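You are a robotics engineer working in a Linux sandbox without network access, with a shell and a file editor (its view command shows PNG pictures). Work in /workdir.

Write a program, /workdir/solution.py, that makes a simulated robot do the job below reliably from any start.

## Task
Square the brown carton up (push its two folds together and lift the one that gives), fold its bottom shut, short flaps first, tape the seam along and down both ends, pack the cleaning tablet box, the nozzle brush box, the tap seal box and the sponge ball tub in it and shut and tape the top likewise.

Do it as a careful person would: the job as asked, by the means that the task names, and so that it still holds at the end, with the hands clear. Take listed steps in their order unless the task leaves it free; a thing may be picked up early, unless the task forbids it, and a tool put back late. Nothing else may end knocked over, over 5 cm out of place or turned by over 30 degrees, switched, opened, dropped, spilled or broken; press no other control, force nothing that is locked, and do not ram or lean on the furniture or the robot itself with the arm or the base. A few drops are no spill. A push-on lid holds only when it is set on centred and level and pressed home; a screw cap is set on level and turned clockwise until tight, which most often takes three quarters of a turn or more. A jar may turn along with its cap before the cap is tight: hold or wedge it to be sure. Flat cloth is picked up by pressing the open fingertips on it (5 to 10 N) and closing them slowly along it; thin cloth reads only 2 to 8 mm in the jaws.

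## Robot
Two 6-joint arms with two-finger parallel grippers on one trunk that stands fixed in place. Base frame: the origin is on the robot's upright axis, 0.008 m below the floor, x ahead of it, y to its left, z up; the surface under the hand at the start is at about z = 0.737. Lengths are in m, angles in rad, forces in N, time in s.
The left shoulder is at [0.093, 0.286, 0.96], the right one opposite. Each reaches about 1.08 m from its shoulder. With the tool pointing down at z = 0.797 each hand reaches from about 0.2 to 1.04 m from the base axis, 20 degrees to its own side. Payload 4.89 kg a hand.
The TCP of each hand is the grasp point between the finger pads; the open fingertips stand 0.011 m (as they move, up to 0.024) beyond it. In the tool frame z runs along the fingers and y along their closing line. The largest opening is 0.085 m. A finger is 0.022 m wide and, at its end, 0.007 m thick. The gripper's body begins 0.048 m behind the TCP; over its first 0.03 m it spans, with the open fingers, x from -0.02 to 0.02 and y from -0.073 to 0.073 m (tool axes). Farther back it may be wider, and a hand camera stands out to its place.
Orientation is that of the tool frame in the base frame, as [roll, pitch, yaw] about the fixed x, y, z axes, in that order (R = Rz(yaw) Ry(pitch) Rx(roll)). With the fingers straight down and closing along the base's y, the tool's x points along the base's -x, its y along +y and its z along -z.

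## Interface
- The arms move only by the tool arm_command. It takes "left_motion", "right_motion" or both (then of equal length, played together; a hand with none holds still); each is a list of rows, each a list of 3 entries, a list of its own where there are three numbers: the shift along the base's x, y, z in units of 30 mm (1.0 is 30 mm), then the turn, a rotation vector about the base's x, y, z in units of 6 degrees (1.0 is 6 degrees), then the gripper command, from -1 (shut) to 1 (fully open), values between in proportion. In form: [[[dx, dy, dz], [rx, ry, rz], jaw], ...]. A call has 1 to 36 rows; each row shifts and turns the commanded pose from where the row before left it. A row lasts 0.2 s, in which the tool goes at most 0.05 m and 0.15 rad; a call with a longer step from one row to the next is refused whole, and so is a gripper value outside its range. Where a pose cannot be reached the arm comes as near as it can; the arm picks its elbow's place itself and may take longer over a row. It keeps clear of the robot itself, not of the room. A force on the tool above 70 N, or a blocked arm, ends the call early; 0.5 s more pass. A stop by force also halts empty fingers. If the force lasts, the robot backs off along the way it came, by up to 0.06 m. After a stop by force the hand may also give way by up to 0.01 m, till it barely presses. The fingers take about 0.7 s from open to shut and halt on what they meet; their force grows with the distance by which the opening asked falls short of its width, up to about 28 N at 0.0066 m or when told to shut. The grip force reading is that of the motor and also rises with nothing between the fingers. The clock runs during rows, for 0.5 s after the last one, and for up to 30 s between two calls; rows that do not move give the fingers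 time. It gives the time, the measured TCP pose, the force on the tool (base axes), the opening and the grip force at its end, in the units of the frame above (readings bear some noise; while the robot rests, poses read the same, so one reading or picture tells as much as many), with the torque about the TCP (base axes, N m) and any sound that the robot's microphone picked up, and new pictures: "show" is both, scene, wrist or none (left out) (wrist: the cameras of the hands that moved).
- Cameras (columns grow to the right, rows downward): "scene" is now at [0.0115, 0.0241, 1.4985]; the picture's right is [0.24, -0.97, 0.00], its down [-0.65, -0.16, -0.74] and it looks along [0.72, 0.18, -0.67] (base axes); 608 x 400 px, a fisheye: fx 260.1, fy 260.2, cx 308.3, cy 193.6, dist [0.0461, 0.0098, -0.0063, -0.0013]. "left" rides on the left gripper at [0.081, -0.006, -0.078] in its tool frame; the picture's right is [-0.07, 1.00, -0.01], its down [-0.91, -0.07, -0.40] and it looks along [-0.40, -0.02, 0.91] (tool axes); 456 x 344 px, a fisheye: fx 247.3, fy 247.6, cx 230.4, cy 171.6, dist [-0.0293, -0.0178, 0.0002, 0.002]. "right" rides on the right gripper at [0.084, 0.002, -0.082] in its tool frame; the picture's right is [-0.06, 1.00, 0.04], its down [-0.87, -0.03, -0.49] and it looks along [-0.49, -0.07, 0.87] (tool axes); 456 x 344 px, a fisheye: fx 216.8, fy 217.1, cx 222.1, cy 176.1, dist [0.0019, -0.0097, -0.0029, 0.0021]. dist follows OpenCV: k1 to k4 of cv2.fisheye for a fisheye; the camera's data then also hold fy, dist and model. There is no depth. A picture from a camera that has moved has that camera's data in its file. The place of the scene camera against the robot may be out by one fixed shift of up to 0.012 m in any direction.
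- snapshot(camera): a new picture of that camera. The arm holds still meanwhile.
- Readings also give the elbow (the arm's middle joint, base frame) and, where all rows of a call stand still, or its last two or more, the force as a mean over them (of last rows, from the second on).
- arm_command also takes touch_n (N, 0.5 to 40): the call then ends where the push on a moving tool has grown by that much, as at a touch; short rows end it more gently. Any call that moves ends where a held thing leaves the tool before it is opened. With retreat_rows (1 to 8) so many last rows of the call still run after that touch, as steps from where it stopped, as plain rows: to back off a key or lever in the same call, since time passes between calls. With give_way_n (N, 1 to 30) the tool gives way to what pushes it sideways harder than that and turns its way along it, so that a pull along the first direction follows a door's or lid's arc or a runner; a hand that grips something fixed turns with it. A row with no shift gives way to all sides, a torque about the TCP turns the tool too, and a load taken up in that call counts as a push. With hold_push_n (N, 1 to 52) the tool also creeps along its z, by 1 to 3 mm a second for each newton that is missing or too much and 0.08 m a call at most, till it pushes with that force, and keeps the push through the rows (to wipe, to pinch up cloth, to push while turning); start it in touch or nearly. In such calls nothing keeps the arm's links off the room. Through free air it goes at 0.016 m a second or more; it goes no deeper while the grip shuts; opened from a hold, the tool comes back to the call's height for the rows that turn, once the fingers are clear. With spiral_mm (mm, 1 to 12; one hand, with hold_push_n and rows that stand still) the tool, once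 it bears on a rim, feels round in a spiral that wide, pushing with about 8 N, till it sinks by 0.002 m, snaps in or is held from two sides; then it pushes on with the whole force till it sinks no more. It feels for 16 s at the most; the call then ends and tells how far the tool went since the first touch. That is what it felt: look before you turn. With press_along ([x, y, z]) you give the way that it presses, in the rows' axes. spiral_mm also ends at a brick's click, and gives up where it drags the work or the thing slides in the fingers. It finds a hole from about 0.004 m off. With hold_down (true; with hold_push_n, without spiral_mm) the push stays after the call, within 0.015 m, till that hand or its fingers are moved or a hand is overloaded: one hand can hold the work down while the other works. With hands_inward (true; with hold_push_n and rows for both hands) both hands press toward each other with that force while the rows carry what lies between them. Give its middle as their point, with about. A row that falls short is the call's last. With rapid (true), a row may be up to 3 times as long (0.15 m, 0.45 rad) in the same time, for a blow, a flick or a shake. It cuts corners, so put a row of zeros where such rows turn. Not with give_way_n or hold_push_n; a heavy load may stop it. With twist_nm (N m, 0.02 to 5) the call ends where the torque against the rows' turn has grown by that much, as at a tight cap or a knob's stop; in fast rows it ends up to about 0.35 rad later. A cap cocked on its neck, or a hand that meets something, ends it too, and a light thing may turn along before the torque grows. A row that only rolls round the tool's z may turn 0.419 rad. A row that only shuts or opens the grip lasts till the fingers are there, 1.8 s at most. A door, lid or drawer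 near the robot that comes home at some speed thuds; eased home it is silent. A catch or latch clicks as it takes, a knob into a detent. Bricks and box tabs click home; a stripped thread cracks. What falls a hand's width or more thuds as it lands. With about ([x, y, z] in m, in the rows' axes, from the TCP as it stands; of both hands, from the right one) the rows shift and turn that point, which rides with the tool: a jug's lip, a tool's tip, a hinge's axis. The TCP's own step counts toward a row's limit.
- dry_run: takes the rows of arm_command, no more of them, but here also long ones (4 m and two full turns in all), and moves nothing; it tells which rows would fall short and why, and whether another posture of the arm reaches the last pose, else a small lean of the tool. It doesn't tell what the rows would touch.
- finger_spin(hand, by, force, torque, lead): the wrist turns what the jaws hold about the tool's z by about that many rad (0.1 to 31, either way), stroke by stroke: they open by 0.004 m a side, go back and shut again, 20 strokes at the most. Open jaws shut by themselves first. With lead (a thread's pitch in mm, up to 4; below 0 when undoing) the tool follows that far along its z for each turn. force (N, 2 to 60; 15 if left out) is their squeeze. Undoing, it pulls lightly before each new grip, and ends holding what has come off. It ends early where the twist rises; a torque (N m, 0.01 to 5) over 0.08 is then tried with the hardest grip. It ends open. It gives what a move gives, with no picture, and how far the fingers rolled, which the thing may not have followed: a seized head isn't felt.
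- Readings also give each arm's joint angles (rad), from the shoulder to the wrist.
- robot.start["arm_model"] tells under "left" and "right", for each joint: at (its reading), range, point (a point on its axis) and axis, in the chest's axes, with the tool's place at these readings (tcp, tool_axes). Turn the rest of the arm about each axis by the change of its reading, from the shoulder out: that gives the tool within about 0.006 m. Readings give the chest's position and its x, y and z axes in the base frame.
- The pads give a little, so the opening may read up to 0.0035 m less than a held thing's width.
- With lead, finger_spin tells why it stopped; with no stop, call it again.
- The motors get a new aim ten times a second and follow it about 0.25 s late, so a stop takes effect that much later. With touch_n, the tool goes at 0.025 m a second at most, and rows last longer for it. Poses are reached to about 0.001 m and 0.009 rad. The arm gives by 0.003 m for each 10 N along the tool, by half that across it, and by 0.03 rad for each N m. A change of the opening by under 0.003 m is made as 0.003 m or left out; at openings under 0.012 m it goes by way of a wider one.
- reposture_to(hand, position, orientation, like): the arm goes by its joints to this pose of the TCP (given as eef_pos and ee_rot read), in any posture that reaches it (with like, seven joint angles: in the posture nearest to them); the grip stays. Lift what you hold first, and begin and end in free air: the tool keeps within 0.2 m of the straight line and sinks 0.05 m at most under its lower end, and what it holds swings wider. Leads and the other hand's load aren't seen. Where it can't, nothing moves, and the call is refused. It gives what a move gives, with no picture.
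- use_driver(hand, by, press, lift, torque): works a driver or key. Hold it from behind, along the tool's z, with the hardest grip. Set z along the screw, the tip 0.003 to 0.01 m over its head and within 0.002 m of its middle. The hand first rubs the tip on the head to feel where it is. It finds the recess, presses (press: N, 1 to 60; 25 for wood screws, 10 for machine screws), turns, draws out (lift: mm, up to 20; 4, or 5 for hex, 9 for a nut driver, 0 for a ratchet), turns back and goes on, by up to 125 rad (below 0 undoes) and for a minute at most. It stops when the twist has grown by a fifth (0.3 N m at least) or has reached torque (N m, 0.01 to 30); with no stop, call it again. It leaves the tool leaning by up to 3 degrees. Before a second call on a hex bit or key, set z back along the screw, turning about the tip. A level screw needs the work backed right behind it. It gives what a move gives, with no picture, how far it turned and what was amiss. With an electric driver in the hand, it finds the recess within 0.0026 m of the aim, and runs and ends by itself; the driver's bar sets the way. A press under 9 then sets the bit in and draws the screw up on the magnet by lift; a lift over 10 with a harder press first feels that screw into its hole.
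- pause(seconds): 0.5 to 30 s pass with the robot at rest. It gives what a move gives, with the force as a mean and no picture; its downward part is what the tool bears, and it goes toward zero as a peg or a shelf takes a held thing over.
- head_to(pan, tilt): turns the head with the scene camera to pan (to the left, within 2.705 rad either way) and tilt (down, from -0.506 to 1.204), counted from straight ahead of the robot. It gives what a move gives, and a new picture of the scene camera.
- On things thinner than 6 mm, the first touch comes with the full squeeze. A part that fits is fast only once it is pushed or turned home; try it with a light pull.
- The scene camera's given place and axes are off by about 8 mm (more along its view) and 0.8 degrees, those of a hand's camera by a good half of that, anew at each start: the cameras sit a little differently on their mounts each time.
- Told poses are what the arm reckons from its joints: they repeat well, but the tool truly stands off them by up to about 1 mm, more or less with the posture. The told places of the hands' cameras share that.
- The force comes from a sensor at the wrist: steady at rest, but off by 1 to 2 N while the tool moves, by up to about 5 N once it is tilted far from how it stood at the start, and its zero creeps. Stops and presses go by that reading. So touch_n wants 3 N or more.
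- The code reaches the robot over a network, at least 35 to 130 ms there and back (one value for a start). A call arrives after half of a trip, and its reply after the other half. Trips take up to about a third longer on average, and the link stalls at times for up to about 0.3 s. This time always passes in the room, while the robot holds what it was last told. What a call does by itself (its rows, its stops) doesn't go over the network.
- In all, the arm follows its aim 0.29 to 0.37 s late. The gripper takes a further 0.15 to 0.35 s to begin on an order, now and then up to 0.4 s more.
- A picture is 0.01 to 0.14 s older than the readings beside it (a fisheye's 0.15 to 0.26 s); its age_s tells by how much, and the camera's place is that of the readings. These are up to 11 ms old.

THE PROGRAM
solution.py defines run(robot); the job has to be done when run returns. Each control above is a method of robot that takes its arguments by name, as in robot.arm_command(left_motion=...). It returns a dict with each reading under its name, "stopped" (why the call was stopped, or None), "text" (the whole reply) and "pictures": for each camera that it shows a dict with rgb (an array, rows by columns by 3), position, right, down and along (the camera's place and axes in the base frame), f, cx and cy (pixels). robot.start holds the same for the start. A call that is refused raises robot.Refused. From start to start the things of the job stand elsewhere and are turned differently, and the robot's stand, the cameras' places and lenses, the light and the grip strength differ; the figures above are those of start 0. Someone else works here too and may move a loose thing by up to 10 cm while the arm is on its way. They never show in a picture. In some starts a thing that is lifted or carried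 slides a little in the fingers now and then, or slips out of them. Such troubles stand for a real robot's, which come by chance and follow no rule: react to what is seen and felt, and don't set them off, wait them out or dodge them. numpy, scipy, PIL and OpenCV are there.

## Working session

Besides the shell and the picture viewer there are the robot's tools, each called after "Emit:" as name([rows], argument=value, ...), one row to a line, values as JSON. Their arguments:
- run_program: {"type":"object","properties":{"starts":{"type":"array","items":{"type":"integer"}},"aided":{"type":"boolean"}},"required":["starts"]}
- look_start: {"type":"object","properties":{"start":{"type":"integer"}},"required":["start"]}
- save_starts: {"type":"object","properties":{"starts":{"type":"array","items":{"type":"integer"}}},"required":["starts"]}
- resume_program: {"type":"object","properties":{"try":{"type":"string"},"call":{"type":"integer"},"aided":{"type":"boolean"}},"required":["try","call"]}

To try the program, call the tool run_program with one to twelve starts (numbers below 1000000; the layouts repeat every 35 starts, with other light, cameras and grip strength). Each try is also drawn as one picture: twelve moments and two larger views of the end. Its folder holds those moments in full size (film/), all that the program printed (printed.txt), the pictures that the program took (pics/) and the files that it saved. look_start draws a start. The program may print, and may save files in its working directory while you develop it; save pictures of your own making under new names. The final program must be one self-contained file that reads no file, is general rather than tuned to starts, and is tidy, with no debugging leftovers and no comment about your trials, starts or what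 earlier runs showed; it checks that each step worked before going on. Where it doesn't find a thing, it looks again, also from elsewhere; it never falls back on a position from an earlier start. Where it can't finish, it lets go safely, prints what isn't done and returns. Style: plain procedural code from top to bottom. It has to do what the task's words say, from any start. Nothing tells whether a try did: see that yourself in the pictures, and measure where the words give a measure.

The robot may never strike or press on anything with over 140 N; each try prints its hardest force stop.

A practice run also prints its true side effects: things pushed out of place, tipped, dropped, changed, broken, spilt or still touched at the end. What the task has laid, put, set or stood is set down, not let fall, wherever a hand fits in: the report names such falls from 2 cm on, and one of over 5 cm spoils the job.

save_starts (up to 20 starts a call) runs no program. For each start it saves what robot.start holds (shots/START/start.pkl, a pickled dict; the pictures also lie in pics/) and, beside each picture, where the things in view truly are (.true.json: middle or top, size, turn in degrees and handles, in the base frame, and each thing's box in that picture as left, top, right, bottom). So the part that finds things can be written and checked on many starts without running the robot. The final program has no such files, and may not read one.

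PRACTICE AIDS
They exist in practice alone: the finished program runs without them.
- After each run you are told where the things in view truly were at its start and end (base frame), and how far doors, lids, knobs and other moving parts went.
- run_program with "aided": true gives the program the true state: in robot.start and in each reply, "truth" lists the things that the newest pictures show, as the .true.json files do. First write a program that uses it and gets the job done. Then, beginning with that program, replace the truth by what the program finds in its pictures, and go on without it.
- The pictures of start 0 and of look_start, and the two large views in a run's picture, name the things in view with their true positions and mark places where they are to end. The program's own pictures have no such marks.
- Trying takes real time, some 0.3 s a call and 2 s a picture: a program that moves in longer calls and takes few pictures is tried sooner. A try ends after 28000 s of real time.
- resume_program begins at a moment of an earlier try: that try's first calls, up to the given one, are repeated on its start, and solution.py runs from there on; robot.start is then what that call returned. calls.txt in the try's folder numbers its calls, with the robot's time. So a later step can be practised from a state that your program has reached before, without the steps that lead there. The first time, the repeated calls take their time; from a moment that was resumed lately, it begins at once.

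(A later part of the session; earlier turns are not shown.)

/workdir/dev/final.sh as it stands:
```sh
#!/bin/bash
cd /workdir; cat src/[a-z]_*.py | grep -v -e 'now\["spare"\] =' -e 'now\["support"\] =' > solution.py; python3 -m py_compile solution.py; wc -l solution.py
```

```bash
cd /workdir; dev/final.sh; awk 'length>120' solution.py; sed -n 1,420p solution.py
```

```text
2028 solution.py
import math
from contextlib import contextmanager

import cv2
import numpy as np
from scipy.ndimage import distance_transform_edt
from scipy.spatial.transform import Rotation

HANDS = ("left", "right")
SIDE = {"left": -1, "right": 1}
X, Y, Z = np.eye(3)
DOWN = np.diag([1.0, -1, -1, 1])
OPEN = 0.085
FINGERTIPS = np.array([0.011, 0.007])  # Half the width and half the thickness of the shut fingers' end.

# What the program knows as it goes: the robot, its last readings and aims, and the things found.
now = {}
chance = np.random.default_rng(0)


# ---------------------------------------------------------------- geometry

def vec(*values):
    return np.array(values, float)


def unit(v):
    return np.asarray(v, float) / np.linalg.norm(v, axis=-1, keepdims=True)


def shift(*offset):
    """The 4x4 shift by a vector or by x, y and z. Like turn, it gives an array of poses for an array of values."""
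    offset = np.stack(np.broadcast_arrays(*offset), -1) if len(offset) == 3 else np.asarray(offset[0], float)
    pose = np.zeros(offset.shape[:-1] + (4, 4)) + np.eye(4)
    pose[..., :3, 3] = offset
    return pose


def turn(axis, degrees):
    """The 4x4 turn about an axis."""
    x, y, z = unit(axis)
    cross = np.array([[0, -z, y, 0], [z, 0, -x, 0], [-y, x, 0, 0], [0, 0, 0, 0]])
    angle = np.radians(degrees)[..., None, None]
    return np.eye(4) + np.sin(angle) * cross + (1 - np.cos(angle)) * (cross @ cross)


def sin(degrees):
    return np.sin(np.radians(degrees))


def cos(degrees):
    return np.cos(np.radians(degrees))


def frame(point, z_axis, x_hint):
    """The pose at a point with this z axis and with its x axis as near to the hint as may be."""
    z = unit(z_axis)
    x = unit(x_hint - z * np.dot(x_hint, z))
    pose = shift(point)
    pose[:3, :3] = np.column_stack([x, np.cross(z, x), z])
    return pose


def inverse(pose):
    return np.linalg.inv(pose)


def apply(pose, points):
    """Points given in a frame, or in each of an array of frames, as seen from outside it."""
    points = np.asarray(points, float)
    origin = pose[..., None, :3, 3] if points.ndim > 1 else pose[..., :3, 3]
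    return points @ np.swapaxes(pose[..., :3, :3], -1, -2) + origin


def heading(direction):
    return math.degrees(math.atan2(direction[1], direction[0]))


def wrap(degrees, period=360):
    return (degrees + period / 2) % period - period / 2


def step_between(a, b):
    """The shift and the rotation vector, in base axes, from one pose to another."""
    return b[:3, 3] - a[:3, 3], Rotation.from_matrix(b[:3, :3] @ a[:3, :3].T).as_rotvec()


def stepped(pose, offset, rotation):
    moved = shift(pose[:3, 3] + offset)
    moved[:3, :3] = Rotation.from_rotvec(rotation).as_matrix() @ pose[:3, :3]
    return moved


def blend(a, b, share):
    offset, rotation = step_between(a, b)
    return stepped(a, offset * share, rotation * share)


# ---------------------------------------------------------------- arm model
# The right arm is the mirror image of the left one, so both are worked out as a left arm.

ARM_FOOT = vec(0.06, 0.42, 0.9602)
UPPER_ARM, FOREARM, WRIST_ASIDE, WRIST_AHEAD, WRIST_TO_TCP = 0.425, 0.392, 0.134, 0.1, 0.242
JOINT_LOW = vec(-2.967, -1.658, 0.035, -1.152, 0.15, -3.054)
JOINT_HIGH = vec(2.967, 1.955, 2.72, 4.765, 2.65, 3.054)


def mirror_of(hand):
    return vec(1, 1 if hand == "left" else -1, 1)


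def solve_joints(hand, poses):
    """Joint angles (elbow up) for an array of tool poses, and how much reach is left at each."""
    m = mirror_of(hand)
    axes = poses[:, :3, :3] * m[:, None] * m
    centre = poses[:, :3, 3] * m - WRIST_TO_TCP * axes[:, :, 2] - ARM_FOOT
    radius = np.hypot(centre[:, 0], centre[:, 1])
    aside = np.arcsin(np.minimum(WRIST_ASIDE / radius, 1))
    swing = np.arctan2(centre[:, 1], centre[:, 0]) + aside
    c, s = np.cos(swing)[:, None], np.sin(swing)[:, None]
    axes = axes * vec(-1, 1, -1)
    ahead, left, up = c * axes[:, 0] + s * axes[:, 1], c * axes[:, 1] - s * axes[:, 0], axes[:, 2]
    pitch = np.arctan2(ahead[:, 2], up[:, 2])
    out = radius * np.cos(aside) - WRIST_AHEAD * np.cos(pitch)
    high = centre[:, 2] + WRIST_AHEAD * np.sin(pitch)
    span = np.hypot(out, high)
    elbow = np.arccos(np.clip((span ** 2 - UPPER_ARM ** 2 - FOREARM ** 2) / (2 * UPPER_ARM * FOREARM), -1, 1))
    lift = np.arctan2(out, high) - np.arctan2(FOREARM * np.sin(elbow), UPPER_ARM + FOREARM * np.cos(elbow))
    joints = np.column_stack([-swing, lift, elbow, (lift + elbow - pitch + 1.33) % (2 * np.pi) - 1.33,
                              np.arccos(np.clip(left[:, 2], -1, 1)), np.arctan2(left[:, 0], left[:, 1])])
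    return joints, np.minimum(UPPER_ARM + FOREARM - span, radius - WRIST_ASIDE - 0.02)


def arm_skeleton(joints):
    """Directions and joint places of a left arm, for an array of joint angles."""
    q = joints[:, :, None]
    ahead = np.cos(q[:, 0]) * X - np.sin(q[:, 0]) * Y
    inward = np.cross(ahead, Z)
    elbow = ARM_FOOT + UPPER_ARM * (np.sin(q[:, 1]) * ahead + np.cos(q[:, 1]) * Z)
    slope = q[:, 1] + q[:, 2]
    wrist = elbow + FOREARM * (np.sin(slope) * ahead + np.cos(slope) * Z)
    link = np.cos(slope - q[:, 3]) * ahead - np.sin(slope - q[:, 3]) * Z
    tool = np.cos(q[:, 4]) * inward + np.sin(q[:, 4]) * np.cross(link, inward)
    knuckle = wrist + WRIST_ASIDE * inward
    return inward, link, tool, elbow, wrist, knuckle, knuckle + WRIST_AHEAD * link


def tool_poses(hand, joints):
    _, link, tool, _, _, _, centre = arm_skeleton(joints)
    roll = joints[:, 5:]
    x = np.sin(roll) * np.cross(tool, link) - np.cos(roll) * link
    m = mirror_of(hand)
    poses = np.tile(np.eye(4), (len(joints), 1, 1))
    poses[:, :3] = np.stack([x * m, np.cross(tool * m, x * m), tool * m, (centre + WRIST_TO_TCP * tool) * m], -1)
    return poses


def arm_balls(hand, joints):
    """Balls that cover the links, for an array of joint angles: their middles and their radii."""
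    inward, link, tool, elbow, wrist, knuckle, centre = arm_skeleton(joints)
    shoulder, upper_arm = ARM_FOOT + 0.145 * inward, elbow - ARM_FOOT
    rods = [(shoulder + 0.14 * upper_arm, shoulder + 0.83 * upper_arm, 0.063, 6),
            (shoulder + 0.015 * inward, shoulder + 0.95 * upper_arm + 0.015 * inward, 0.08, 2),
            (elbow - 0.005 * inward, elbow + 0.09 * inward, 0.06, 3),
            (elbow + 0.007 * inward, 0.1 * elbow + 0.9 * wrist + 0.007 * inward, 0.046, 10),
            (wrist - 0.01 * inward, wrist, 0.063, 1),
            (wrist - 0.028 * inward, knuckle, 0.045, 5),
            (knuckle - 0.02 * link, centre, 0.043, 4),
            (centre - 0.025 * tool, centre + 0.13 * tool, 0.043, 5)]
    middles = [a + (b - a) * share for a, b, _, count in rods for share in np.linspace(0, 1, count)]
    radii = [radius for _, _, radius, count in rods for _ in range(count)]
    return np.stack(middles, 1) * mirror_of(hand), np.array(radii)


def box_distance(points, pose, low, high):
    """Signed distance from points to a box that spans low..high in the given frame."""
    x, y, z = np.moveaxis(np.abs(apply(inverse(pose @ shift((high + low) / 2)), points)) - (high - low) / 2, -1, 0)
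    outside = np.sqrt(np.maximum(x, 0) ** 2 + np.maximum(y, 0) ** 2 + np.maximum(z, 0) ** 2)
    return outside + np.minimum(np.maximum(np.maximum(x, y), z), 0)


# ---------------------------------------------------------------- moving

def begin(robot):
    now.clear()
    now.update({"robot": robot, "reading": robot.start, "aim": {}, "gap": {}, "load": dict.fromkeys(HANDS),
                "held": None, "things": {}, "left out": (), "packed": {},
                "mounts": dict.fromkeys(CAMERAS, np.eye(4)), "doubt": 0.03})
    now["shapes"] = {"carton": vec(2, *[0] * 8), "gun": vec(), "leaflet": vec(),
                     **{name: vec(*SIZES[name]) / 2 for name in GOODS}}
    for hand in HANDS:
        now["aim"][hand] = measured(hand)
        now["gap"][hand] = min(opening(hand), OPEN)


def measured(hand):
    pose = shift(now["reading"][hand + "_eef_pos"])
    pose[:3, :3] = Rotation.from_euler("xyz", now["reading"][hand + "_ee_rot"]).as_matrix()
    return pose


def aim(hand):
    return now["aim"][hand].copy()


def force(hand):
    return vec(*now["reading"][hand + "_wrist_force"])


def opening(hand):
    return now["reading"][hand + "_gripper_width"]


def squeeze(hand):
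    return now["reading"][hand + "_finger_force"]


def joints_of(hand):
    return np.delete(vec(*now["reading"][hand + "_joint angles"]), 2)


def fill_in(starts, routes, stride, swing):
    """Splits the routes of one or both hands into equally many small steps."""
    steps = {hand: [] for hand in routes}
    last = dict(starts)
    for index in range(max(len(route) for route in routes.values())):
        goals = {hand: route[min(index, len(route) - 1)] for hand, route in routes.items()}
        legs = {hand: step_between(last[hand], goals[hand]) for hand in routes}
        length = max(max(np.linalg.norm(offset) / stride, np.linalg.norm(rotation) / swing)
                     for offset, rotation in legs.values())
        count = max(1, math.ceil(length - 1e-6))
        for hand, (offset, rotation) in legs.items():
            steps[hand] += [stepped(last[hand], offset * k / count, rotation * k / count) for k in range(1, count + 1)]
        last.update(goals)
    return steps


def play(routes, speed=0.2, spin=0.65, **options):
    """Moves the hands through their poses (speed in m/s, spin in rad/s). Returns whether touch_n ended it."""
    steps = fill_in(now["aim"], routes, speed * 0.2, spin * 0.2)
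    leader = next(iter(steps))
    for first in range(0, len(steps[leader]), 36):
        motions = {}
        for hand, poses in steps.items():
            rows = motions[hand + "_motion"] = []
            for pose in poses[first:first + 36]:
                offset, rotation = step_between(now["aim"][hand], pose)
                rows.append([(offset / 0.03).tolist(), (np.degrees(rotation) / 6).tolist(),
                             float(2 * now["gap"][hand] / OPEN - 1)])
                now["aim"][hand] = pose
        now["reading"] = now["robot"].arm_command(**motions, **options)
        why = now["reading"]["stopped"] or ("out of reach" if "out of reach" in now["reading"]["text"] else None)
        if why:
            touched = "as much as was asked" in why
            now["aim"].update({hand: measured(hand) for hand in (steps if touched else HANDS)})
            if touched:
                return True
            if "left the tool" not in why or any(now["load"][hand] and f"{hand} hand" in why for hand in HANDS):
                raise RuntimeError(f"a move was cut short: {why}")
            reached = first + np.abs(np.array(steps[leader][first:first + 36]) - aim(leader)).sum((1, 2)).argmin()
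            return play({hand: poses[reached:] for hand, poses in steps.items()}, speed, spin, **options)
    return False


def set_gaps(**gaps):
    """Opens or shuts the jaws to these widths and waits for them."""
    now["gap"].update(gaps)
    play({hand: [aim(hand)] * 3 for hand in gaps})


def feel(hand):
    """The force on the resting hand, as a mean over a moment."""
    now["reading"] = now["robot"].pause(seconds=0.5)
    return force(hand)


def press(hand, direction, newtons, give, free, reach):
    """Edges the hand along a direction till it pushes with that force. Returns how far it went.

    Give is how far hand and work yield for each newton, and free is the force that the hand felt before it touched."""
    gone = 0.0
    for _ in range(8):
        missing = newtons - (free - feel(hand)) @ direction
        if -2 - 0.2 * newtons < missing < 0.2 * newtons:
            return gone
        gone += missing * give
        if abs(gone) > reach:
            break
        play({hand: [shift(missing * give * direction) @ aim(hand)]}, speed=0.03)
    raise RuntimeError(f"the {hand} hand feels nothing where it should press")


# ---------------------------------------------------------------- the things
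# Table frame: the origin is the near right corner of its top, x runs to the back and y to the left.
# Carton frame: the origin is its middle, x runs to the fold that gives, y to the top flaps and z to the back wall.
# Lid frame: the origin is the middle of the standing carton's upper end, x runs along its length and z up.
# Gun frame: the origin is its middle, x runs to the nose and z along the roll's axle.
# A thing's model is an array of blocks, and a block is the 4x4 map of the cube from -1 to 1.

TABLE_DEPTH, TABLE_WIDTH, TABLE_HEIGHT = 0.80, 0.85, 0.731
PARTITION_LOW, PARTITION_HIGH = vec(0.285, -0.132, -0.7), vec(1.2, -0.012, 0.63)

LENGTH, WIDTH, HEIGHT, FLAP, BOARD = 0.22, 0.15, 0.101, 0.0757, 0.0035
HALF = vec(LENGTH / 2 + BOARD, HEIGHT / 2 + FLAP, WIDTH / 2 + BOARD)
SHUT = HEIGHT / 2 + BOARD
BOTTOM, TOP = -1, 1

ROLLER, GUN_HEIGHT = vec(0.1415, -0.0505, 0), 0.029
GUN_BALLS = np.array([(0.036 + 0.028 * cos(a), 0.009 + 0.028 * sin(a), 0, 0.033) for a in range(0, 360, 60)]
                     + [(x, -0.017, 0, 0.018) for x in (-0.14, -0.11, -0.08)]
                     + [(0.135, -0.045, 0, 0.028), (0.1, -0.03, 0, 0.028)])
BOXES = {"gun": np.array([[(-0.018, -0.045, -0.029), (0.09, 0.063, 0.029)],
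                          [(0.05, -0.063, -0.029), (0.154, -0.01, 0.029)],
                          [(-0.153, -0.029, -0.029), (0, -0.005, 0.018)]]),
         "leaflet": np.array([[(0.05 * k, -0.22, 0), (0.2, 0.22, 0.09 * (k + 1))] for k in range(3)])}

SEALS, TABLETS, TUB, BRUSHES = GOODS = "tap seal box", "cleaning tablet box", "sponge ball tub", "nozzle brush box"
SIZES = {SEALS: (0.064, 0.048, 0.026), TABLETS: (0.096, 0.052, 0.032),
         TUB: (0.049, 0.049, 0.036), BRUSHES: (0.124, 0.036, 0.026)}


def flaps(end, long):
    """Where two opposite flaps are among the folds: the angle between the walls, then how far each flap is shut."""
    return 1 + 4 * (end == TOP) + 2 * long + np.arange(2)


def carton_boards(angles):
    """The four walls and the eight flaps as boxes: their frames, their low corners and their high corners."""
    slant = WIDTH / 2 * vec(cos(angles[0]), 0, sin(angles[0]))
    walls = (shift(np.array([-LENGTH / 2 * X, LENGTH / 2 * X, -slant, slant]))
             @ turn(Y, vec(-angles[0], 180 - angles[0], 180, 0)) @ shift(0, 0, BOARD / 2))
    half = np.repeat([(WIDTH, HEIGHT - 2 * BOARD, BOARD), (LENGTH, HEIGHT, BOARD)], 2, 0) / 2
    hinges = [walls @ turn(Z, 90 - 90 * end) @ shift(half * Y) @ turn(X, -angles[flaps(end, False)[0]:][:4])
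              for end in (BOTTOM, TOP)]
    wide = half * (X + Z) - BOARD * X
    lows, highs = np.concatenate([-half, -wide, -wide]), np.concatenate([half, wide + FLAP * Y, wide + FLAP * Y])
    return np.concatenate([walls, *hinges]), lows, highs


def blocks(frames, lows, highs):
    lows, highs = np.atleast_2d(lows, highs)
    return frames @ shift((lows + highs) / 2) * np.insert((highs - lows) / 2, 3, 1, 1)[:, None]


def drum(x, y, radius, bottom, top):
    half = radius * vec(0.997, 0.1313, 0)
    return blocks(shift(x, y, 0) @ turn(Z, np.arange(0, 180, 15)), bottom * Z - half, top * Z + half)


def corners(model):
    return apply(model, 2 * np.array(list(np.ndindex(2, 2, 2))) - 1)


def model_of(name, shape):
    """The blocks of a thing in its own frame. Its shape is the carton's folds, or half the size of one of the goods."""
    if name == "carton":
        return blocks(*carton_boards(shape))
    if name == "leaflet":
        return blocks(turn(Y, 29.5), (0, -0.21, 0), (0.002, 0.21, 0.307))
    if name == "gun":
        return np.concatenate([drum(0.036, 0.01, 0.053, -0.023, 0.025), drum(0.036, 0.01, 0.038, 0, 0.026),
                               blocks(np.eye(4), (-0.152, -0.027, -0.014), (-0.0225, -0.007, 0.015))])
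    if name == TUB:
        radius, _, top = shape
        return np.concatenate([drum(0, 0, radius, top - 0.008, top), drum(0, 0, 0.79 * radius, 0, top + 0.0008),
                               drum(0, 0, radius - 0.004, -top, top - 0.004)])
    return blocks(np.eye(4), -shape, shape)


def note(name, pose):
    """Notes where a thing is, and the boxes that it fills."""
    points = corners(model_of(name, now["shapes"][name]))
    now["things"][name] = pose, BOXES.get(name, [(points.min((0, 1)), points.max((0, 1)))])


def folds(which):
    return now["shapes"]["carton"][which]


def with_folds(which, angle):
    angles = now["shapes"]["carton"].copy()
    angles[which] = angle
    return angles


def note_folds(which, angle):
    now["shapes"]["carton"] = with_folds(which, angle)
    note("carton", place_of("carton"))


def place_of(name):
    return now["things"][name][0]


def on_table(x, y, yaw, height=0.0):
    return now["table"] @ shift(x, y, height) @ turn(Z, yaw)


def table_place(name):
    """Where a thing is in the table frame: x, y, yaw and height."""
    pose = inverse(now["table"]) @ place_of(name)
    return pose[0, 3], pose[1, 3], heading(pose[:3, 0]), pose[2, 3]


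def lid_frame():
    pose = place_of("carton")
    return frame(pose[:3, 3] + SHUT * Z, Z, pose[:3, 0] * np.sign(pose[:3, 0] @ now["stand"][:3, 0]))


def shut_box(lid, top=0.0):
    return lid, vec(-HALF[0], -HALF[2], -HALF[1] - SHUT), vec(HALF[0], HALF[2], top)


def lies_near(pose, goal, distance, degrees):
    offset, rotation = step_between(pose, goal)
    return np.linalg.norm(offset) < distance and np.linalg.norm(rotation) < math.radians(degrees)


# ---------------------------------------------------------------- keeping clear
```

```bash
cd /workdir; cat src/i_pack.py src/z_run.py
```

```text
# ---------------------------------------------------------------- packing
# The open hand only fits in along the carton's middle, so the goods go in two stacks.

STACK_AT = {SEALS: 0.066, TUB: 0.066, TABLETS: -0.036, BRUSHES: -0.036}
BELOW = {TUB: SEALS, BRUSHES: TABLETS}


def stack_top(x):
    return 2 * BOARD + sum(height for name, height in now["packed"].items() if STACK_AT[name] == x)


def goods_grip(name, half, spin, lean):
    spin = spin if name == TUB else 90 - 90 * spin
    return fingertips_at(turn(Z, spin) @ shift(0, 0, half[2] - 0.018), lean, 0, 0, 2 * half[1]), spin


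def pack(name):
    """Sets one of the goods down on its stack in the carton. Returns False if no hand has room to take it."""
    half = now["shapes"][name]
    x, gap = STACK_AT[name], min(2 * half[1] + 0.018, OPEN)
    lid, floor = lid_frame(), stack_top(x)

    def grip_and_goal(spin, lean):
        grip, spin = goods_grip(name, half, spin, lean)
        return grip, lid @ shift(x, 0, floor + half[2] - 2 * SHUT) @ turn(Z, 180 * (x > 0) - spin)

    hand, grip, goal, spare = plan_move(name, grip_and_goal, gap, lean=(11, 13, 19) if x > 0 else (-3, 2, 10),
                                        spin=(-180, 0, 180) if name == TUB else EITHER)
    if spare < 0.022:
        return False
    rise = shift(0, 0, OVER_FLAPS - floor)
    make_way(other(hand), [place_of(name) @ grip @ STAND_OFF, goal @ grip, rise @ goal @ grip])
    take(name, hand, grip, gap, 2 * half[1], balls_for(-half, half, 0.015))
    carry(rise @ goal)
    goal = look_again("carton") @ goal
    put(goal, rise[2, 3])
    play({hand: [rise @ goal @ grip]}, speed=0.08)
    if see_off_table(name, goal, hand) is None and find(name, clear_view()):
        raise RuntimeError(f"the {name} lies outside the carton")
    now["packed"][name] = 2 * half[2]
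    del now["things"][name]
    return True


def slide_clear(name):
    """Draws one of the goods to where a hand can take it. Returns False if there is no room for that."""
    half = now["shapes"][name]
    x, y, yaw, height = table_place(name)
    balls = balls_for(-half, half, 0.012)

    def rating(side, x, y, **leans):
        way = sliding(name, x, y, yaw)
        takings = [way[:, -1:] @ goods_grip(SEALS, half, spin, 4)[0] @ WAY_IN for spin in (1, -1)]
        grips = [rate({hand: route}, {hand: OPEN}).min(1, keepdims=True) for hand in HANDS for route in takings]
        return np.hstack([rate_either(side, dragging(way, height * Z, **leans), 0),
                          room_along(way, balls), np.max(grips, 0) - 0.015])

    with leaving_out(name):
        chosen, spare = search(rating, side=EITHER, x=(0.06, x, 0.36), y=(0.45, y, 0.75), **LEANING)
    if spare < ROOM_NEEDED:
        return False
    hand, way = hand_on(chosen.pop("side")), sliding(name, chosen.pop("x"), chosen.pop("y"), yaw)
    drag(name, {hand: dragging(way, height * Z, **chosen)}, 7)
    note_slid(name, way)
    return True


def pack_next():
    """Packs one more of the goods, the lower ones of the stacks first if they can be had."""
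    stand_up(TOP)
    if folds(flaps(TOP, True)).max() > -8:
        fold_pair(TOP, True, -45, 4)
    waiting = [name for name in GOODS if name not in now["packed"]]
    due = [name for name in waiting if BELOW.get(name) not in waiting]
    for _ in range(4 if waiting else 0):
        for names in (due, waiting):
            if any(pack(name) for name in names):
                return
            if any(slide_clear(name) for name in names):
                break
    if waiting:
        raise RuntimeError("no hand has room to take the " + " or the ".join(waiting))


# ---------------------------------------------------------------- the job

def back_off(hand):
    """Draws a hand straight back, or up if it points down, till it is clear of everything."""
    way = Z if aim(hand)[2, 2] < -0.9 else -aim(hand)[:3, 2]
    poses = shift(np.outer(np.arange(0, 0.23, 0.02), way)) @ aim(hand)
    joints, reach = solve_joints(hand, poses)
    room = clearance(hand, joints, furniture() + loose_things(), standing_balls(other(hand))).min(1)
    play({hand: [poses[np.where(reach > 0, np.minimum(room, 0.015), -1).argmax()]]}, speed=0.06)


def let_go():
    """After a mishap: takes both hands off the work and puts down what one of them holds."""
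    now["aim"] = {hand: measured(hand) for hand in HANDS}
    for hand in HANDS:
        if not now["load"][hand]:
            set_gaps(**{hand: min(opening(hand) + 0.01, OPEN)})
        back_off(hand)
    if now["held"] and still_held():
        put(now["held"]["origin"])
    elif now["held"]:
        name = now["held"]["name"]
        release(now["held"]["origin"])
        see(name)


def steps():
    return [("finding the things", survey),
            ("laying out the work", lay_out_work),
            ("laying the tape gun ready", lambda: slide_gun(*now["gun's rest"])),
            ("squaring the carton", square_up),
            ("standing it bottom up", lambda: stand_up(BOTTOM)),
            ("folding the bottom", fold_bottom),
            ("taping the bottom", lambda: tape_seam(BOTTOM)),
            ("turning the carton over", lambda: stand_up(TOP)),
            *[("packing the goods", pack_next)] * len(GOODS),
            ("folding the top", fold_top),
            ("taping the top", lambda: tape_seam(TOP)),
            ("putting the tape gun back", put_gun_back),
            ("taking the hands away", clear_view)]


def attempt(what, step):
    """Tries a step, again after a mishap. Returns whether it worked."""
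    for count in range(6):
        try:
            if count:
                let_go()
            step()
            return True
        except (RuntimeError, now["robot"].Refused) as trouble:
            print(f"Trouble while {what}: {trouble}")
    return False


def run(robot):
    begin(robot)
    waiting = steps()
    while waiting and attempt(*waiting[0]):
        waiting.pop(0)
    if waiting:
        attempt("letting go", let_go)
        print("Not done: " + ", ".join(dict(waiting)))
    else:
        print("The carton is packed and taped.")
```

```bash
cd /workdir; cat src/c_plan.py src/d_carry.py
```

```text
# ---------------------------------------------------------------- keeping clear

# How many balls there are, counted from the shoulder, and how many the hand adds.
BALLS_TO_FOREARM, BALLS_TO_WRIST, ARM_BALLS, HAND_BALLS = 20, 27, 36, 17
ROOM_WANTED, ROOM_NEEDED = 0.04, 0.01
EITHER = (-1, 1, 1)


def hand_balls(gap):
    """Balls that cover the gripper, its camera and the block opposite, in the tool frame: x, y, z and radius."""
    tip, half = fingertip(gap), gap / 2
    side = [(half + 0.002, tip - 0.009, 0.009), (half + 0.004, tip - 0.026, 0.011), (half + 0.014, tip - 0.05, 0.018),
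            (0.05 + 0.1 * gap, -0.065 - 0.2 * gap, 0.016), (0.034 + 0.3 * gap, -0.048 - 0.15 * gap, 0.016)]
    return np.array([(0, sign * y, z, r) for y, z, r in side for sign in (1, -1)]
                    + [(0, 0, -0.088, 0.04), (0.082, 0, -0.094, 0.023), (0.055, 0, -0.106, 0.013)]
                    + [(-0.041, y, z, 0.017) for y in (-0.008, 0.008) for z in (-0.09, -0.106)])


def fingertip(gap):
    """How far the fingertips stand beyond the TCP at this opening."""
    return math.sqrt(0.05715 ** 2 - (gap / 2 - 0.0054) ** 2) - 0.0327


def body_balls(hand, poses, joints, gap, load=None):
    """The balls of arm, hand and load; a load is its pose in the tool frame and its own balls."""
    parts = [(poses, hand_balls(gap))] + ([(poses @ load[0], load[1])] if load else [])
    middles, radii = zip(arm_balls(hand, joints), *[(apply(pose, balls[:, :3]), balls[:, 3]) for pose, balls in parts])
    return np.concatenate(middles, 1), np.concatenate(radii)


def furniture():
    """The table, the partition, the wall, the robot's trunk, neck and head, and the counter beyond the partition.

    Each is a box: frame, low corner, high corner. The near ones are larger while the cameras are in doubt."""
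    table, doubt = now["table"], now["doubt"]
    return [(table, vec(0, 0, -0.05), vec(TABLE_DEPTH, TABLE_WIDTH, 0)),
            (table, PARTITION_LOW - doubt, PARTITION_HIGH + doubt),
            (table, vec(-2, TABLE_WIDTH + 0.02 - doubt, -1), vec(2, 2, 2)),
            (np.eye(4), vec(-0.1, -0.55, 0.7), vec(0.165, 0.55, 0.795)),
            (np.eye(4), vec(-0.2, -0.08, 0.7), vec(-0.045, 0.08, 1.58)),
            (np.eye(4), vec(-0.15, -0.09, 1.465), vec(0.04, 0.09, 1.6)),
            (table, vec(0.37, -2, -0.7), vec(1.2, -0.13, 0.28))]


@contextmanager
def leaving_out(*names):
    """For a while these things, which the hands are to touch, are obstacles to the arms alone."""
    before = now["left out"]
    now["left out"] = before + names
    try:
        yield
    finally:
        now["left out"] = before


def other(hand):
    return HANDS[hand == "left"]


def hand_on(side):
    return HANDS[int(side > 0)]


def standing_balls(hand):
    middles, radii = body_balls(hand, measured(hand)[None], joints_of(hand)[None], now["gap"][hand], now["load"][hand])
    return middles[0], radii


def loose_things(left_out=False):
    return [(pose, *box) for name, (pose, boxes) in now["things"].items()
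            if (name in now["left out"]) == left_out for box in boxes]


def ball_distance(first, second):
    """For each posture, the distance of each ball of one set to the nearest of another."""
    (a, a_radii), (b, b_radii) = first, second
    squares = (a ** 2).sum(-1)[..., None] + (b ** 2).sum(-1)[..., None, :] - 2 * a @ np.swapaxes(b, -1, -2)
    return (np.sqrt(np.abs(squares)) - b_radii).min(-1) - a_radii


def room_around(hand, balls, boxes):
    """For each posture, the distance of each ball to the boxes and to its own arm."""
    middles, radii = balls
    foot = np.broadcast_to((ARM_FOOT - np.outer([0, 0.1], Z)) * mirror_of(hand), (len(middles), 2, 3))
    inner, outer = slice(BALLS_TO_FOREARM), slice(ARM_BALLS - 1, None)
    arm = np.concatenate([foot, middles[:, inner]], 1), np.r_[0.082, 0.082, np.maximum(radii[inner], 0.055)]
    room = np.min([box_distance(middles, *box) for box in boxes], 0) - radii
    room[:, outer] = np.minimum(room[:, outer], ball_distance((middles[:, outer], radii[outer]), arm))
    return room


def clearance(hand, joints, boxes, neighbour):
    balls = body_balls(hand, tool_poses(hand, joints), joints, now["gap"][hand], now["load"][hand])
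    return np.minimum(room_around(hand, balls, boxes), ball_distance(balls, neighbour))


def rate(routes, gaps, loads=None, work=()):
    """The room to spare (m) at each moment of many candidate motions; routes hold the poses by candidate and moment.

    A hand may come closer to the things on the table than its arm, and its fingertips may touch table and work."""
    spare, balls = {}, {}
    shape = np.broadcast_shapes(*[route.shape[:-2] for route in routes.values()])

    def listed(pose, *rest):
        return np.broadcast_to(pose, shape + (4, 4)).reshape(-1, 4, 4), *rest

    work = [listed(*box) for box in work]
    loads = {hand: listed(*load) for hand, load in (loads or {}).items()}
    for hand, route in routes.items():
        poses, = listed(route)
        joints, reach = solve_joints(hand, poses)
        middles, radii = balls[hand] = body_balls(hand, poses, joints, gaps[hand], loads.get(hand))
        of_arm = np.arange(len(radii)) < ARM_BALLS
        blunt = (radii > 0.012) & (np.arange(len(radii)) < ARM_BALLS + HAND_BALLS)
        to_things = np.min([box_distance(middles, *box) for box in loose_things()], 0) - radii
        links = slice(BALLS_TO_WRIST)
        for box in loose_things(left_out=True):
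            to_things[:, links] = np.minimum(to_things[:, links], box_distance(middles[:, links], *box) - radii[links])
        to_work = np.min([box_distance(middles, *box) for box in [furniture()[0], *work]], 0) - radii
        spare[hand, "room"] = room_around(hand, balls[hand], furniture()[1:]).min(1)
        spare[hand, "shoulder"] = ball_distance(balls[hand], (ARM_FOOT[None] * mirror_of(other(hand)), 0.17)).min(1)
        spare[hand, "things"] = ROOM_NEEDED + np.where(of_arm, to_things - 0.005, 2.5 * to_things).min(1)
        spare[hand, "work"] = ROOM_NEEDED + np.where(of_arm, 1.5 * to_work, 3 * to_work + 0.009)[:, blunt].min(1)
        spare[hand, "reach"] = ROOM_NEEDED + 1.5 * reach
        spare[hand, "joints"] = ROOM_NEEDED + 0.25 * np.minimum(joints - JOINT_LOW, JOINT_HIGH - joints).min(1)
        leaps = np.abs(np.diff(joints.reshape(shape + (6,)), axis=1, prepend=joints[::shape[1], None])).max(-1)
        spare[hand, "leaps"] = 0.2 * (2 - leaps.ravel())
    if len(balls) == 2:
        spare["both", "arms"] = ball_distance(*balls.values()).min(1)
    now["spare"] = now.get("spare", [])[-5:] + [spare]
    return np.min(list(spare.values()), 0).reshape(shape)


def rate_either(side, route, gap):
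    """Rates a motion of one hand, the left or the right one by the sign of side."""
    return np.where(side < 0, *[rate({hand: route}, {hand: gap}) for hand in HANDS])


def search(rating, **ranges):
    """The settings that leave most room, and that room. Each is (least, best liked, most), or EITHER for a sign.

    The rating takes each setting as a column of candidates."""
    low, liked, high = np.array(list(ranges.values()), float).T
    signs = np.array([span is EITHER for span in ranges.values()])

    def judge(tries):
        tries = np.where(signs, np.where(tries < 0, -1, 1), np.clip(tries, low, high))
        spare = np.vstack([rating(**dict(zip(ranges, batch.T[..., None])))
                           for batch in np.array_split(tries, 1 + len(tries) // 100)])
        short = np.maximum(ROOM_WANTED - spare, 0)
        dislike = (((tries - liked) / (high - low)) ** 2).sum(1)
        return tries, short.max(1) + short.mean(1) + 0.003 * dislike, spare.min(1)

    def evolve(count):
        tries, costs, spare = judge(np.vstack([liked, chance.uniform(low, high, (count, len(low)))]))
        for _ in range(5 + len(low)):
            best = costs.argsort()[:20]
            tries, costs, spare = tries[best], costs[best], spare[best]
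            parent, a, b = chance.integers(0, [[10], [20], [20]], (3, 80))
            mixed = tries[parent] + 0.55 * (tries[a] - tries[b]) + chance.normal(0, 0.03, (80, len(low))) * (high - low)
            new = judge(np.where(chance.random(mixed.shape) < 0.06, chance.uniform(low, high, mixed.shape), mixed))
            tries, costs, spare = (np.concatenate(pair) for pair in zip((tries, costs, spare), new))
        return costs.min(), dict(zip(ranges, tries[costs.argmin()])), spare[costs.argmin()]

    found = evolve(70 * len(low))
    for effort in (150, 300):
        if found[2] < 0.025:
            found = min(found, evolve(effort * len(low)), key=lambda result: result[0])
    return found[1:]


def choose(what, rating, **ranges):
    chosen, spare = search(rating, **ranges)
    if spare < ROOM_NEEDED:
        raise RuntimeError(f"there is no room to {what}")
    return chosen


def joint_line(a, b):
    count = math.ceil(np.abs((b - a) * vec(1, 1, 0.7, 0.45, 0.45, 0.3)).max() / 0.035)
    return np.linspace(a, b, count + 2)


def find_way(hand, start, goal, boxes, margin, attempts):
    """A chain of postures from start to goal that keeps the margin (two random trees, then short cuts), or None."""
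    neighbour = standing_balls(other(hand))
    ends = np.array([start, goal])
    room = clearance(hand, ends, boxes, neighbour) - 0.003
    spare = np.where(np.arange(room.shape[1]) < ARM_BALLS, room[:, :ARM_BALLS].min(1)[:, None], room.min(1)[:, None])
    if spare[1, 0] < 0:
        return None

    def free(a, b):
        line = joint_line(a, b)
        needed = (spare + 0.06 * np.abs(line[:, None] - ends).max(-1, keepdims=True)).min(1)
        slopes = np.cumsum(line[:, 1:4] * vec(1, 1, -1), 1) + vec(0, 0, np.pi / 2)
        return ((np.sin(slopes) @ vec(UPPER_ARM, FOREARM, WRIST_AHEAD) > 0.07).all()
                and (clearance(hand, line, boxes, neighbour) > np.minimum(needed, margin)).all())

    if free(start, goal):
        return [start, goal]
    low, high = JOINT_LOW + 0.1, JOINT_HIGH - 0.1
    low[0], high[0], low[2] = -1.7, 1.7, 0.4
    trees = [[[start]], [[goal]]]
    for attempt in range(attempts):
        spread = 0.6 + attempt % 1200 / 600
        target = chance.uniform(np.maximum(ends.min(0) - spread, low), np.minimum(ends.max(0) + spread, high))
        grown, waiting = trees[attempt % 2], trees[1 - attempt % 2]
        branch = min(grown, key=lambda chain: np.linalg.norm(chain[-1] - target))
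        leg = target - branch[-1]
        target = branch[-1] + leg * min(1, chance.uniform(0.3, 1) / np.linalg.norm(leg))
        if not free(branch[-1], target):
            continue
        grown.append(branch + [target])
        partner = min(waiting, key=lambda chain: np.linalg.norm(chain[-1] - target))
        if free(target, partner[-1]):
            chain = (grown[-1] + partner[::-1])[::1 - 2 * (attempt % 2)]
            for _ in range(25):
                if len(chain) < 6:
                    chain = [posture for a, b in zip(chain, chain[1:]) for posture in (a, (a + b) / 2)] + [goal]
                first, last = sorted(chance.choice(len(chain), 2, replace=False))
                if free(chain[first], chain[last]):
                    chain = chain[:first + 1] + chain[last:]
            return chain
    return None


def travel(hand, pose, speed=0.24, spin=0.7):
    """Takes the hand to a pose through free air, round everything that is known."""
    start = joints_of(hand)
    goal, reach = solve_joints(hand, pose[None])
    if reach[0] < 0 or (goal < JOINT_LOW).any() or (goal > JOINT_HIGH).any():
        raise RuntimeError(f"the {hand} hand cannot reach where it has to go")
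    boxes = furniture() + loose_things()
    chain = find_way(hand, start, goal[0], boxes, 0.035, 1200) or find_way(hand, start, goal[0], boxes, 0.018, 6000)
    if chain is None:
        raise RuntimeError(f"the {hand} hand has no free way to where it has to go")
    postures = np.vstack([joint_line(a, b)[1:] for a, b in zip(chain, chain[1:])])
    play({hand: tool_poses(hand, postures)}, speed, spin)


def make_way(hand, poses):
    """Takes a hand that is not needed away from the table's middle and from these poses of the other hand."""
    def pose(azimuth, radius, height):
        return (shift(ARM_FOOT * mirror_of(hand)) @ turn(Z, SIDE[hand] * azimuth) @ shift(radius, 0, height)
                @ frame((0, 0, 0), -Z, SIDE[hand] * Y))

    def rating(parked):
        bench = (now["table"], vec(-0.1, 0.2, 0), vec(0.4, 0.65, 0.5))
        balls = body_balls(hand, parked[:, 0], solve_joints(hand, parked[:, 0])[0], now["gap"][hand])
        apart = ball_distance(balls, (middles.reshape(-1, 3), np.tile(radii, len(poses)))).min(1, keepdims=True)
        return np.hstack([0.005 + 0.35 * apart, rate({hand: parked}, now["gap"], work=[bench])])

    poses = np.array(poses)
    middles, radii = body_balls(other(hand), poses, solve_joints(other(hand), poses)[0], OPEN)
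    if rating(aim(hand)[None, None]).min() < 0.03:
        travel(hand, pose(**choose("make way", lambda **settings: rating(pose(**settings)),
                                   azimuth=(-70, -10, 75), radius=(0.3, 0.36, 0.5), height=(0.05, 0.2, 0.42))))


def travel_both(goals):
    """Takes both hands to their poses, first the one whose goal the other arm is farther from."""
    def room(hand):
        joints, _ = solve_joints(hand, goals[hand][None])
        balls = body_balls(hand, goals[hand][None], joints, now["gap"][hand])
        return ball_distance(balls, standing_balls(other(hand))).min()

    first = max(HANDS, key=room)
    if room(first) < 0.025:
        make_way(other(first), [goals[first]])
    travel(first, goals[first])
    travel(other(first), goals[other(first)])


# ---------------------------------------------------------------- gripping and carrying

STAND_OFF = shift(0, 0, -0.06)
WAY_IN = np.array([STAND_OFF, np.eye(4)])
OVER_FLAPS = 0.21


def look_again(name):
    """Looks at a thing that the hands have come to. Returns the small move from its expected place to its true one."""
    expected, aims = place_of(name), dict(now["aim"])
    see(name)
    hands_stayed = all(lies_near(aim(hand), aims[hand], 0.01, 5) for hand in HANDS)
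    if not (hands_stayed and lies_near(place_of(name), expected, 0.02, 10)):
        raise RuntimeError(f"the {name} has moved")
    return place_of(name) @ inverse(expected)


def arrive(name, routes):
    """Takes the hands to where their routes for a thing begin. Returns these routes for where the thing then is."""
    if len(routes) == 2:
        travel_both({hand: route[0] for hand, route in routes.items()})
    else:
        (hand, route), = routes.items()
        make_way(other(hand), route)
        travel(hand, route[0])
    moved = look_again(name)
    return {hand: moved @ route for hand, route in routes.items()}


def balls_for(low, high, radius):
    """A grid of balls that fills a box."""
    steps = [np.linspace(a + radius * 0.7, b - radius * 0.7, math.ceil((b - a) / radius / 2.6) + (b - a < 2.6 * radius))
             for a, b in zip(low, high)]
    middles = np.stack(np.meshgrid(*steps), -1).reshape(-1, 3)
    return np.column_stack([middles, np.full(len(middles), radius)])


def rate_move(side, origin, grip, goal, gap):
    """Rates taking a thing with one hand, the left or the right one by the sign of side, and putting it down."""
    def rate_hand(hand):
        swing = np.linalg.norm(solve_joints(hand, taking[:, 0])[0] - solve_joints(hand, putting[:, 0])[0],
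                               axis=1, keepdims=True)
        with leaving_out("carton"):
            at_goal = rate({hand: putting}, {hand: gap})
        return np.hstack([rate({hand: taking}, {hand: gap}), at_goal, 0.05 - 0.005 * swing])

    taking, putting = origin @ grip @ WAY_IN, goal @ grip @ WAY_IN[[0, 1, 1]]
    putting[:, 2, 2, 3] = np.maximum(putting[:, 2, 2, 3], now["table"][2, 3] + OVER_FLAPS + 0.025)
    return np.where(side < 0, *map(rate_hand, HANDS))


def plan_move(name, grip_and_goal, gap, **ranges):
    """The hand, the grip and the goal that leave most room for moving a thing, and that room."""
    def rating(side, **settings):
        return rate_move(side, place_of(name), *grip_and_goal(**settings), gap)

    with leaving_out(name):
        chosen, spare = search(rating, side=EITHER, **ranges)
    return hand_on(chosen.pop("side")), *grip_and_goal(**chosen), spare


def close_on(name, hand, route, width):
    """Goes round a thing of that width and shuts the jaws; on the goods step by step, and only till they hold."""
    if play({hand: arrive(name, {hand: route})[hand][:2]}, speed=0.07, touch_n=8):
        raise RuntimeError(f"the {hand} hand has met something on its way to the {name}")
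    set_gaps(**{hand: width + 0.001 if name in GOODS else 0})
    while squeeze(hand) < 7 and now["gap"][hand] > max(width - 0.01, 0.004):
        set_gaps(**{hand: now["gap"][hand] - 0.003})
    if squeeze(hand) < 7 or abs(opening(hand) - width) > min(0.007, 0.8 * width):
        raise RuntimeError(f"the {hand} hand has missed the {name}")


def take(name, hand, grip, gap, width, balls):
    now["gap"][hand] = gap
    close_on(name, hand, place_of(name) @ grip @ WAY_IN, width)
    origin, _ = now["things"].pop(name)
    now["held"] = dict(name=name, hand=hand, origin=origin, width=opening(hand))
    now["load"][hand] = inverse(grip), balls
    play({hand: [shift(0, 0, 0.05) @ aim(hand)]}, speed=0.1)


def still_held():
    return opening(now["held"]["hand"]) > 0.5 * now["held"]["width"] and squeeze(now["held"]["hand"]) > 3


def carry(goal):
    hand = now["held"]["hand"]
    travel(hand, goal @ inverse(now["load"][hand][0]), speed=0.2, spin=0.6)
    if not still_held():
        raise RuntimeError(f"the {now['held']['name']} has slipped out of the fingers")


def release(pose):
    """Opens the jaws and notes that what they held is now about there."""
    held, now["held"] = now["held"], None
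    now["load"][held["hand"]] = None
    note(held["name"], pose)
    set_gaps(**{held["hand"]: held["width"] + (0.01 if held["name"] in GOODS else 0.027)})


def put(goal, rise=0.05):
    """Carries the held thing to above its goal, lowers it till it stands and leaves it there."""
    hand = now["held"]["hand"]
    pose = goal @ inverse(now["load"][hand][0])
    carry(shift(0, 0, rise) @ goal)
    if not play({hand: [shift(0, 0, 0.008) @ pose]}, speed=0.05, touch_n=9):
        play({hand: [shift(0, 0, -0.001) @ pose]}, speed=0.008, touch_n=7)
    if not lies_near(aim(hand), pose, 0.025, 5):
        play({hand: [shift(0, 0, rise) @ pose]}, speed=0.05)
        raise RuntimeError(f"something is in the way of the {now['held']['name']}")
    release(goal)
    play({hand: [aim(hand) @ STAND_OFF]}, speed=0.08)


# ---------------------------------------------------------------- sliding

LEANING = dict(lean_x=(-50, 0, 50), lean_y=(-50, 0, 50), spin=(-180, 0, 180))


def sliding(name, x, y, yaw, lag=1):
    """The poses of a thing on its way over the table to a place. With a lag over 1, y and yaw change later than x."""
    first_x, first_y, first_yaw, height = table_place(name)
    share = np.linspace(0, 1, 7)
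    return on_table(first_x + (x - first_x) * share, first_y + (y - first_y) * share ** lag,
                    first_yaw + wrap(yaw - first_yaw) * share ** lag, height)


def fingertips_at(point, lean_x, lean_y, spin, gap=0.0):
    """The hand with its fingertips at a point (a shift), leaning along x and y, with its camera at spin from x."""
    return point @ turn(X, -lean_y) @ turn(Y, lean_x) @ turn(Z, spin) @ DOWN @ shift(0, 0, -fingertip(gap))


def dragging(way, spot, lean_x, lean_y, spin):
    """The shut hand's route down onto a spot on a thing, along with it and up again."""
    pose = fingertips_at(np.eye(4), lean_x, lean_y, spin)
    corner = (pose[..., :3, :2] @ (np.tanh(10 * pose[..., 2, :2]) * FINGERTIPS)[..., None])[..., 0]
    points = apply(way, spot)[..., [0, *range(7), 6], :] + np.outer([0.06, *[0] * 7, 0.06], Z)
    return shift(points + corner) @ pose


def drag(name, routes, newtons):
    """Presses fingertips on a thing and draws it over the table."""
    now["gap"].update(dict.fromkeys(routes, 0))
    routes = arrive(name, routes)
    free = {hand: feel(hand) for hand in routes}
    play({hand: [route[0], shift(0, 0, 0.004) @ route[1]] for hand, route in routes.items()}, speed=0.05)
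    for hand, route in routes.items():
        route[:, 2, 3] += 0.004 - press(hand, -Z, newtons, 0.00035, free[hand], 0.018)
    play({hand: route[2:] for hand, route in routes.items()}, speed=0.05)


def note_slid(name, way):
    note(name, way[-1] @ inverse(way[0]) @ place_of(name))
    see(name)


def room_along(way, balls):
    """How far a sliding thing stays from the others at each moment; at first it may be as close as it lies."""
    room = np.min([box_distance(apply(way, balls[:, :3]), *box) - balls[:, 3]
                   for box in loose_things() + furniture()[1:3]], (0, -1))
    return ROOM_NEEDED + 3 * room + np.maximum(0.03 - 3 * room[..., :1], 0) * np.linspace(1, 0, 7)
```

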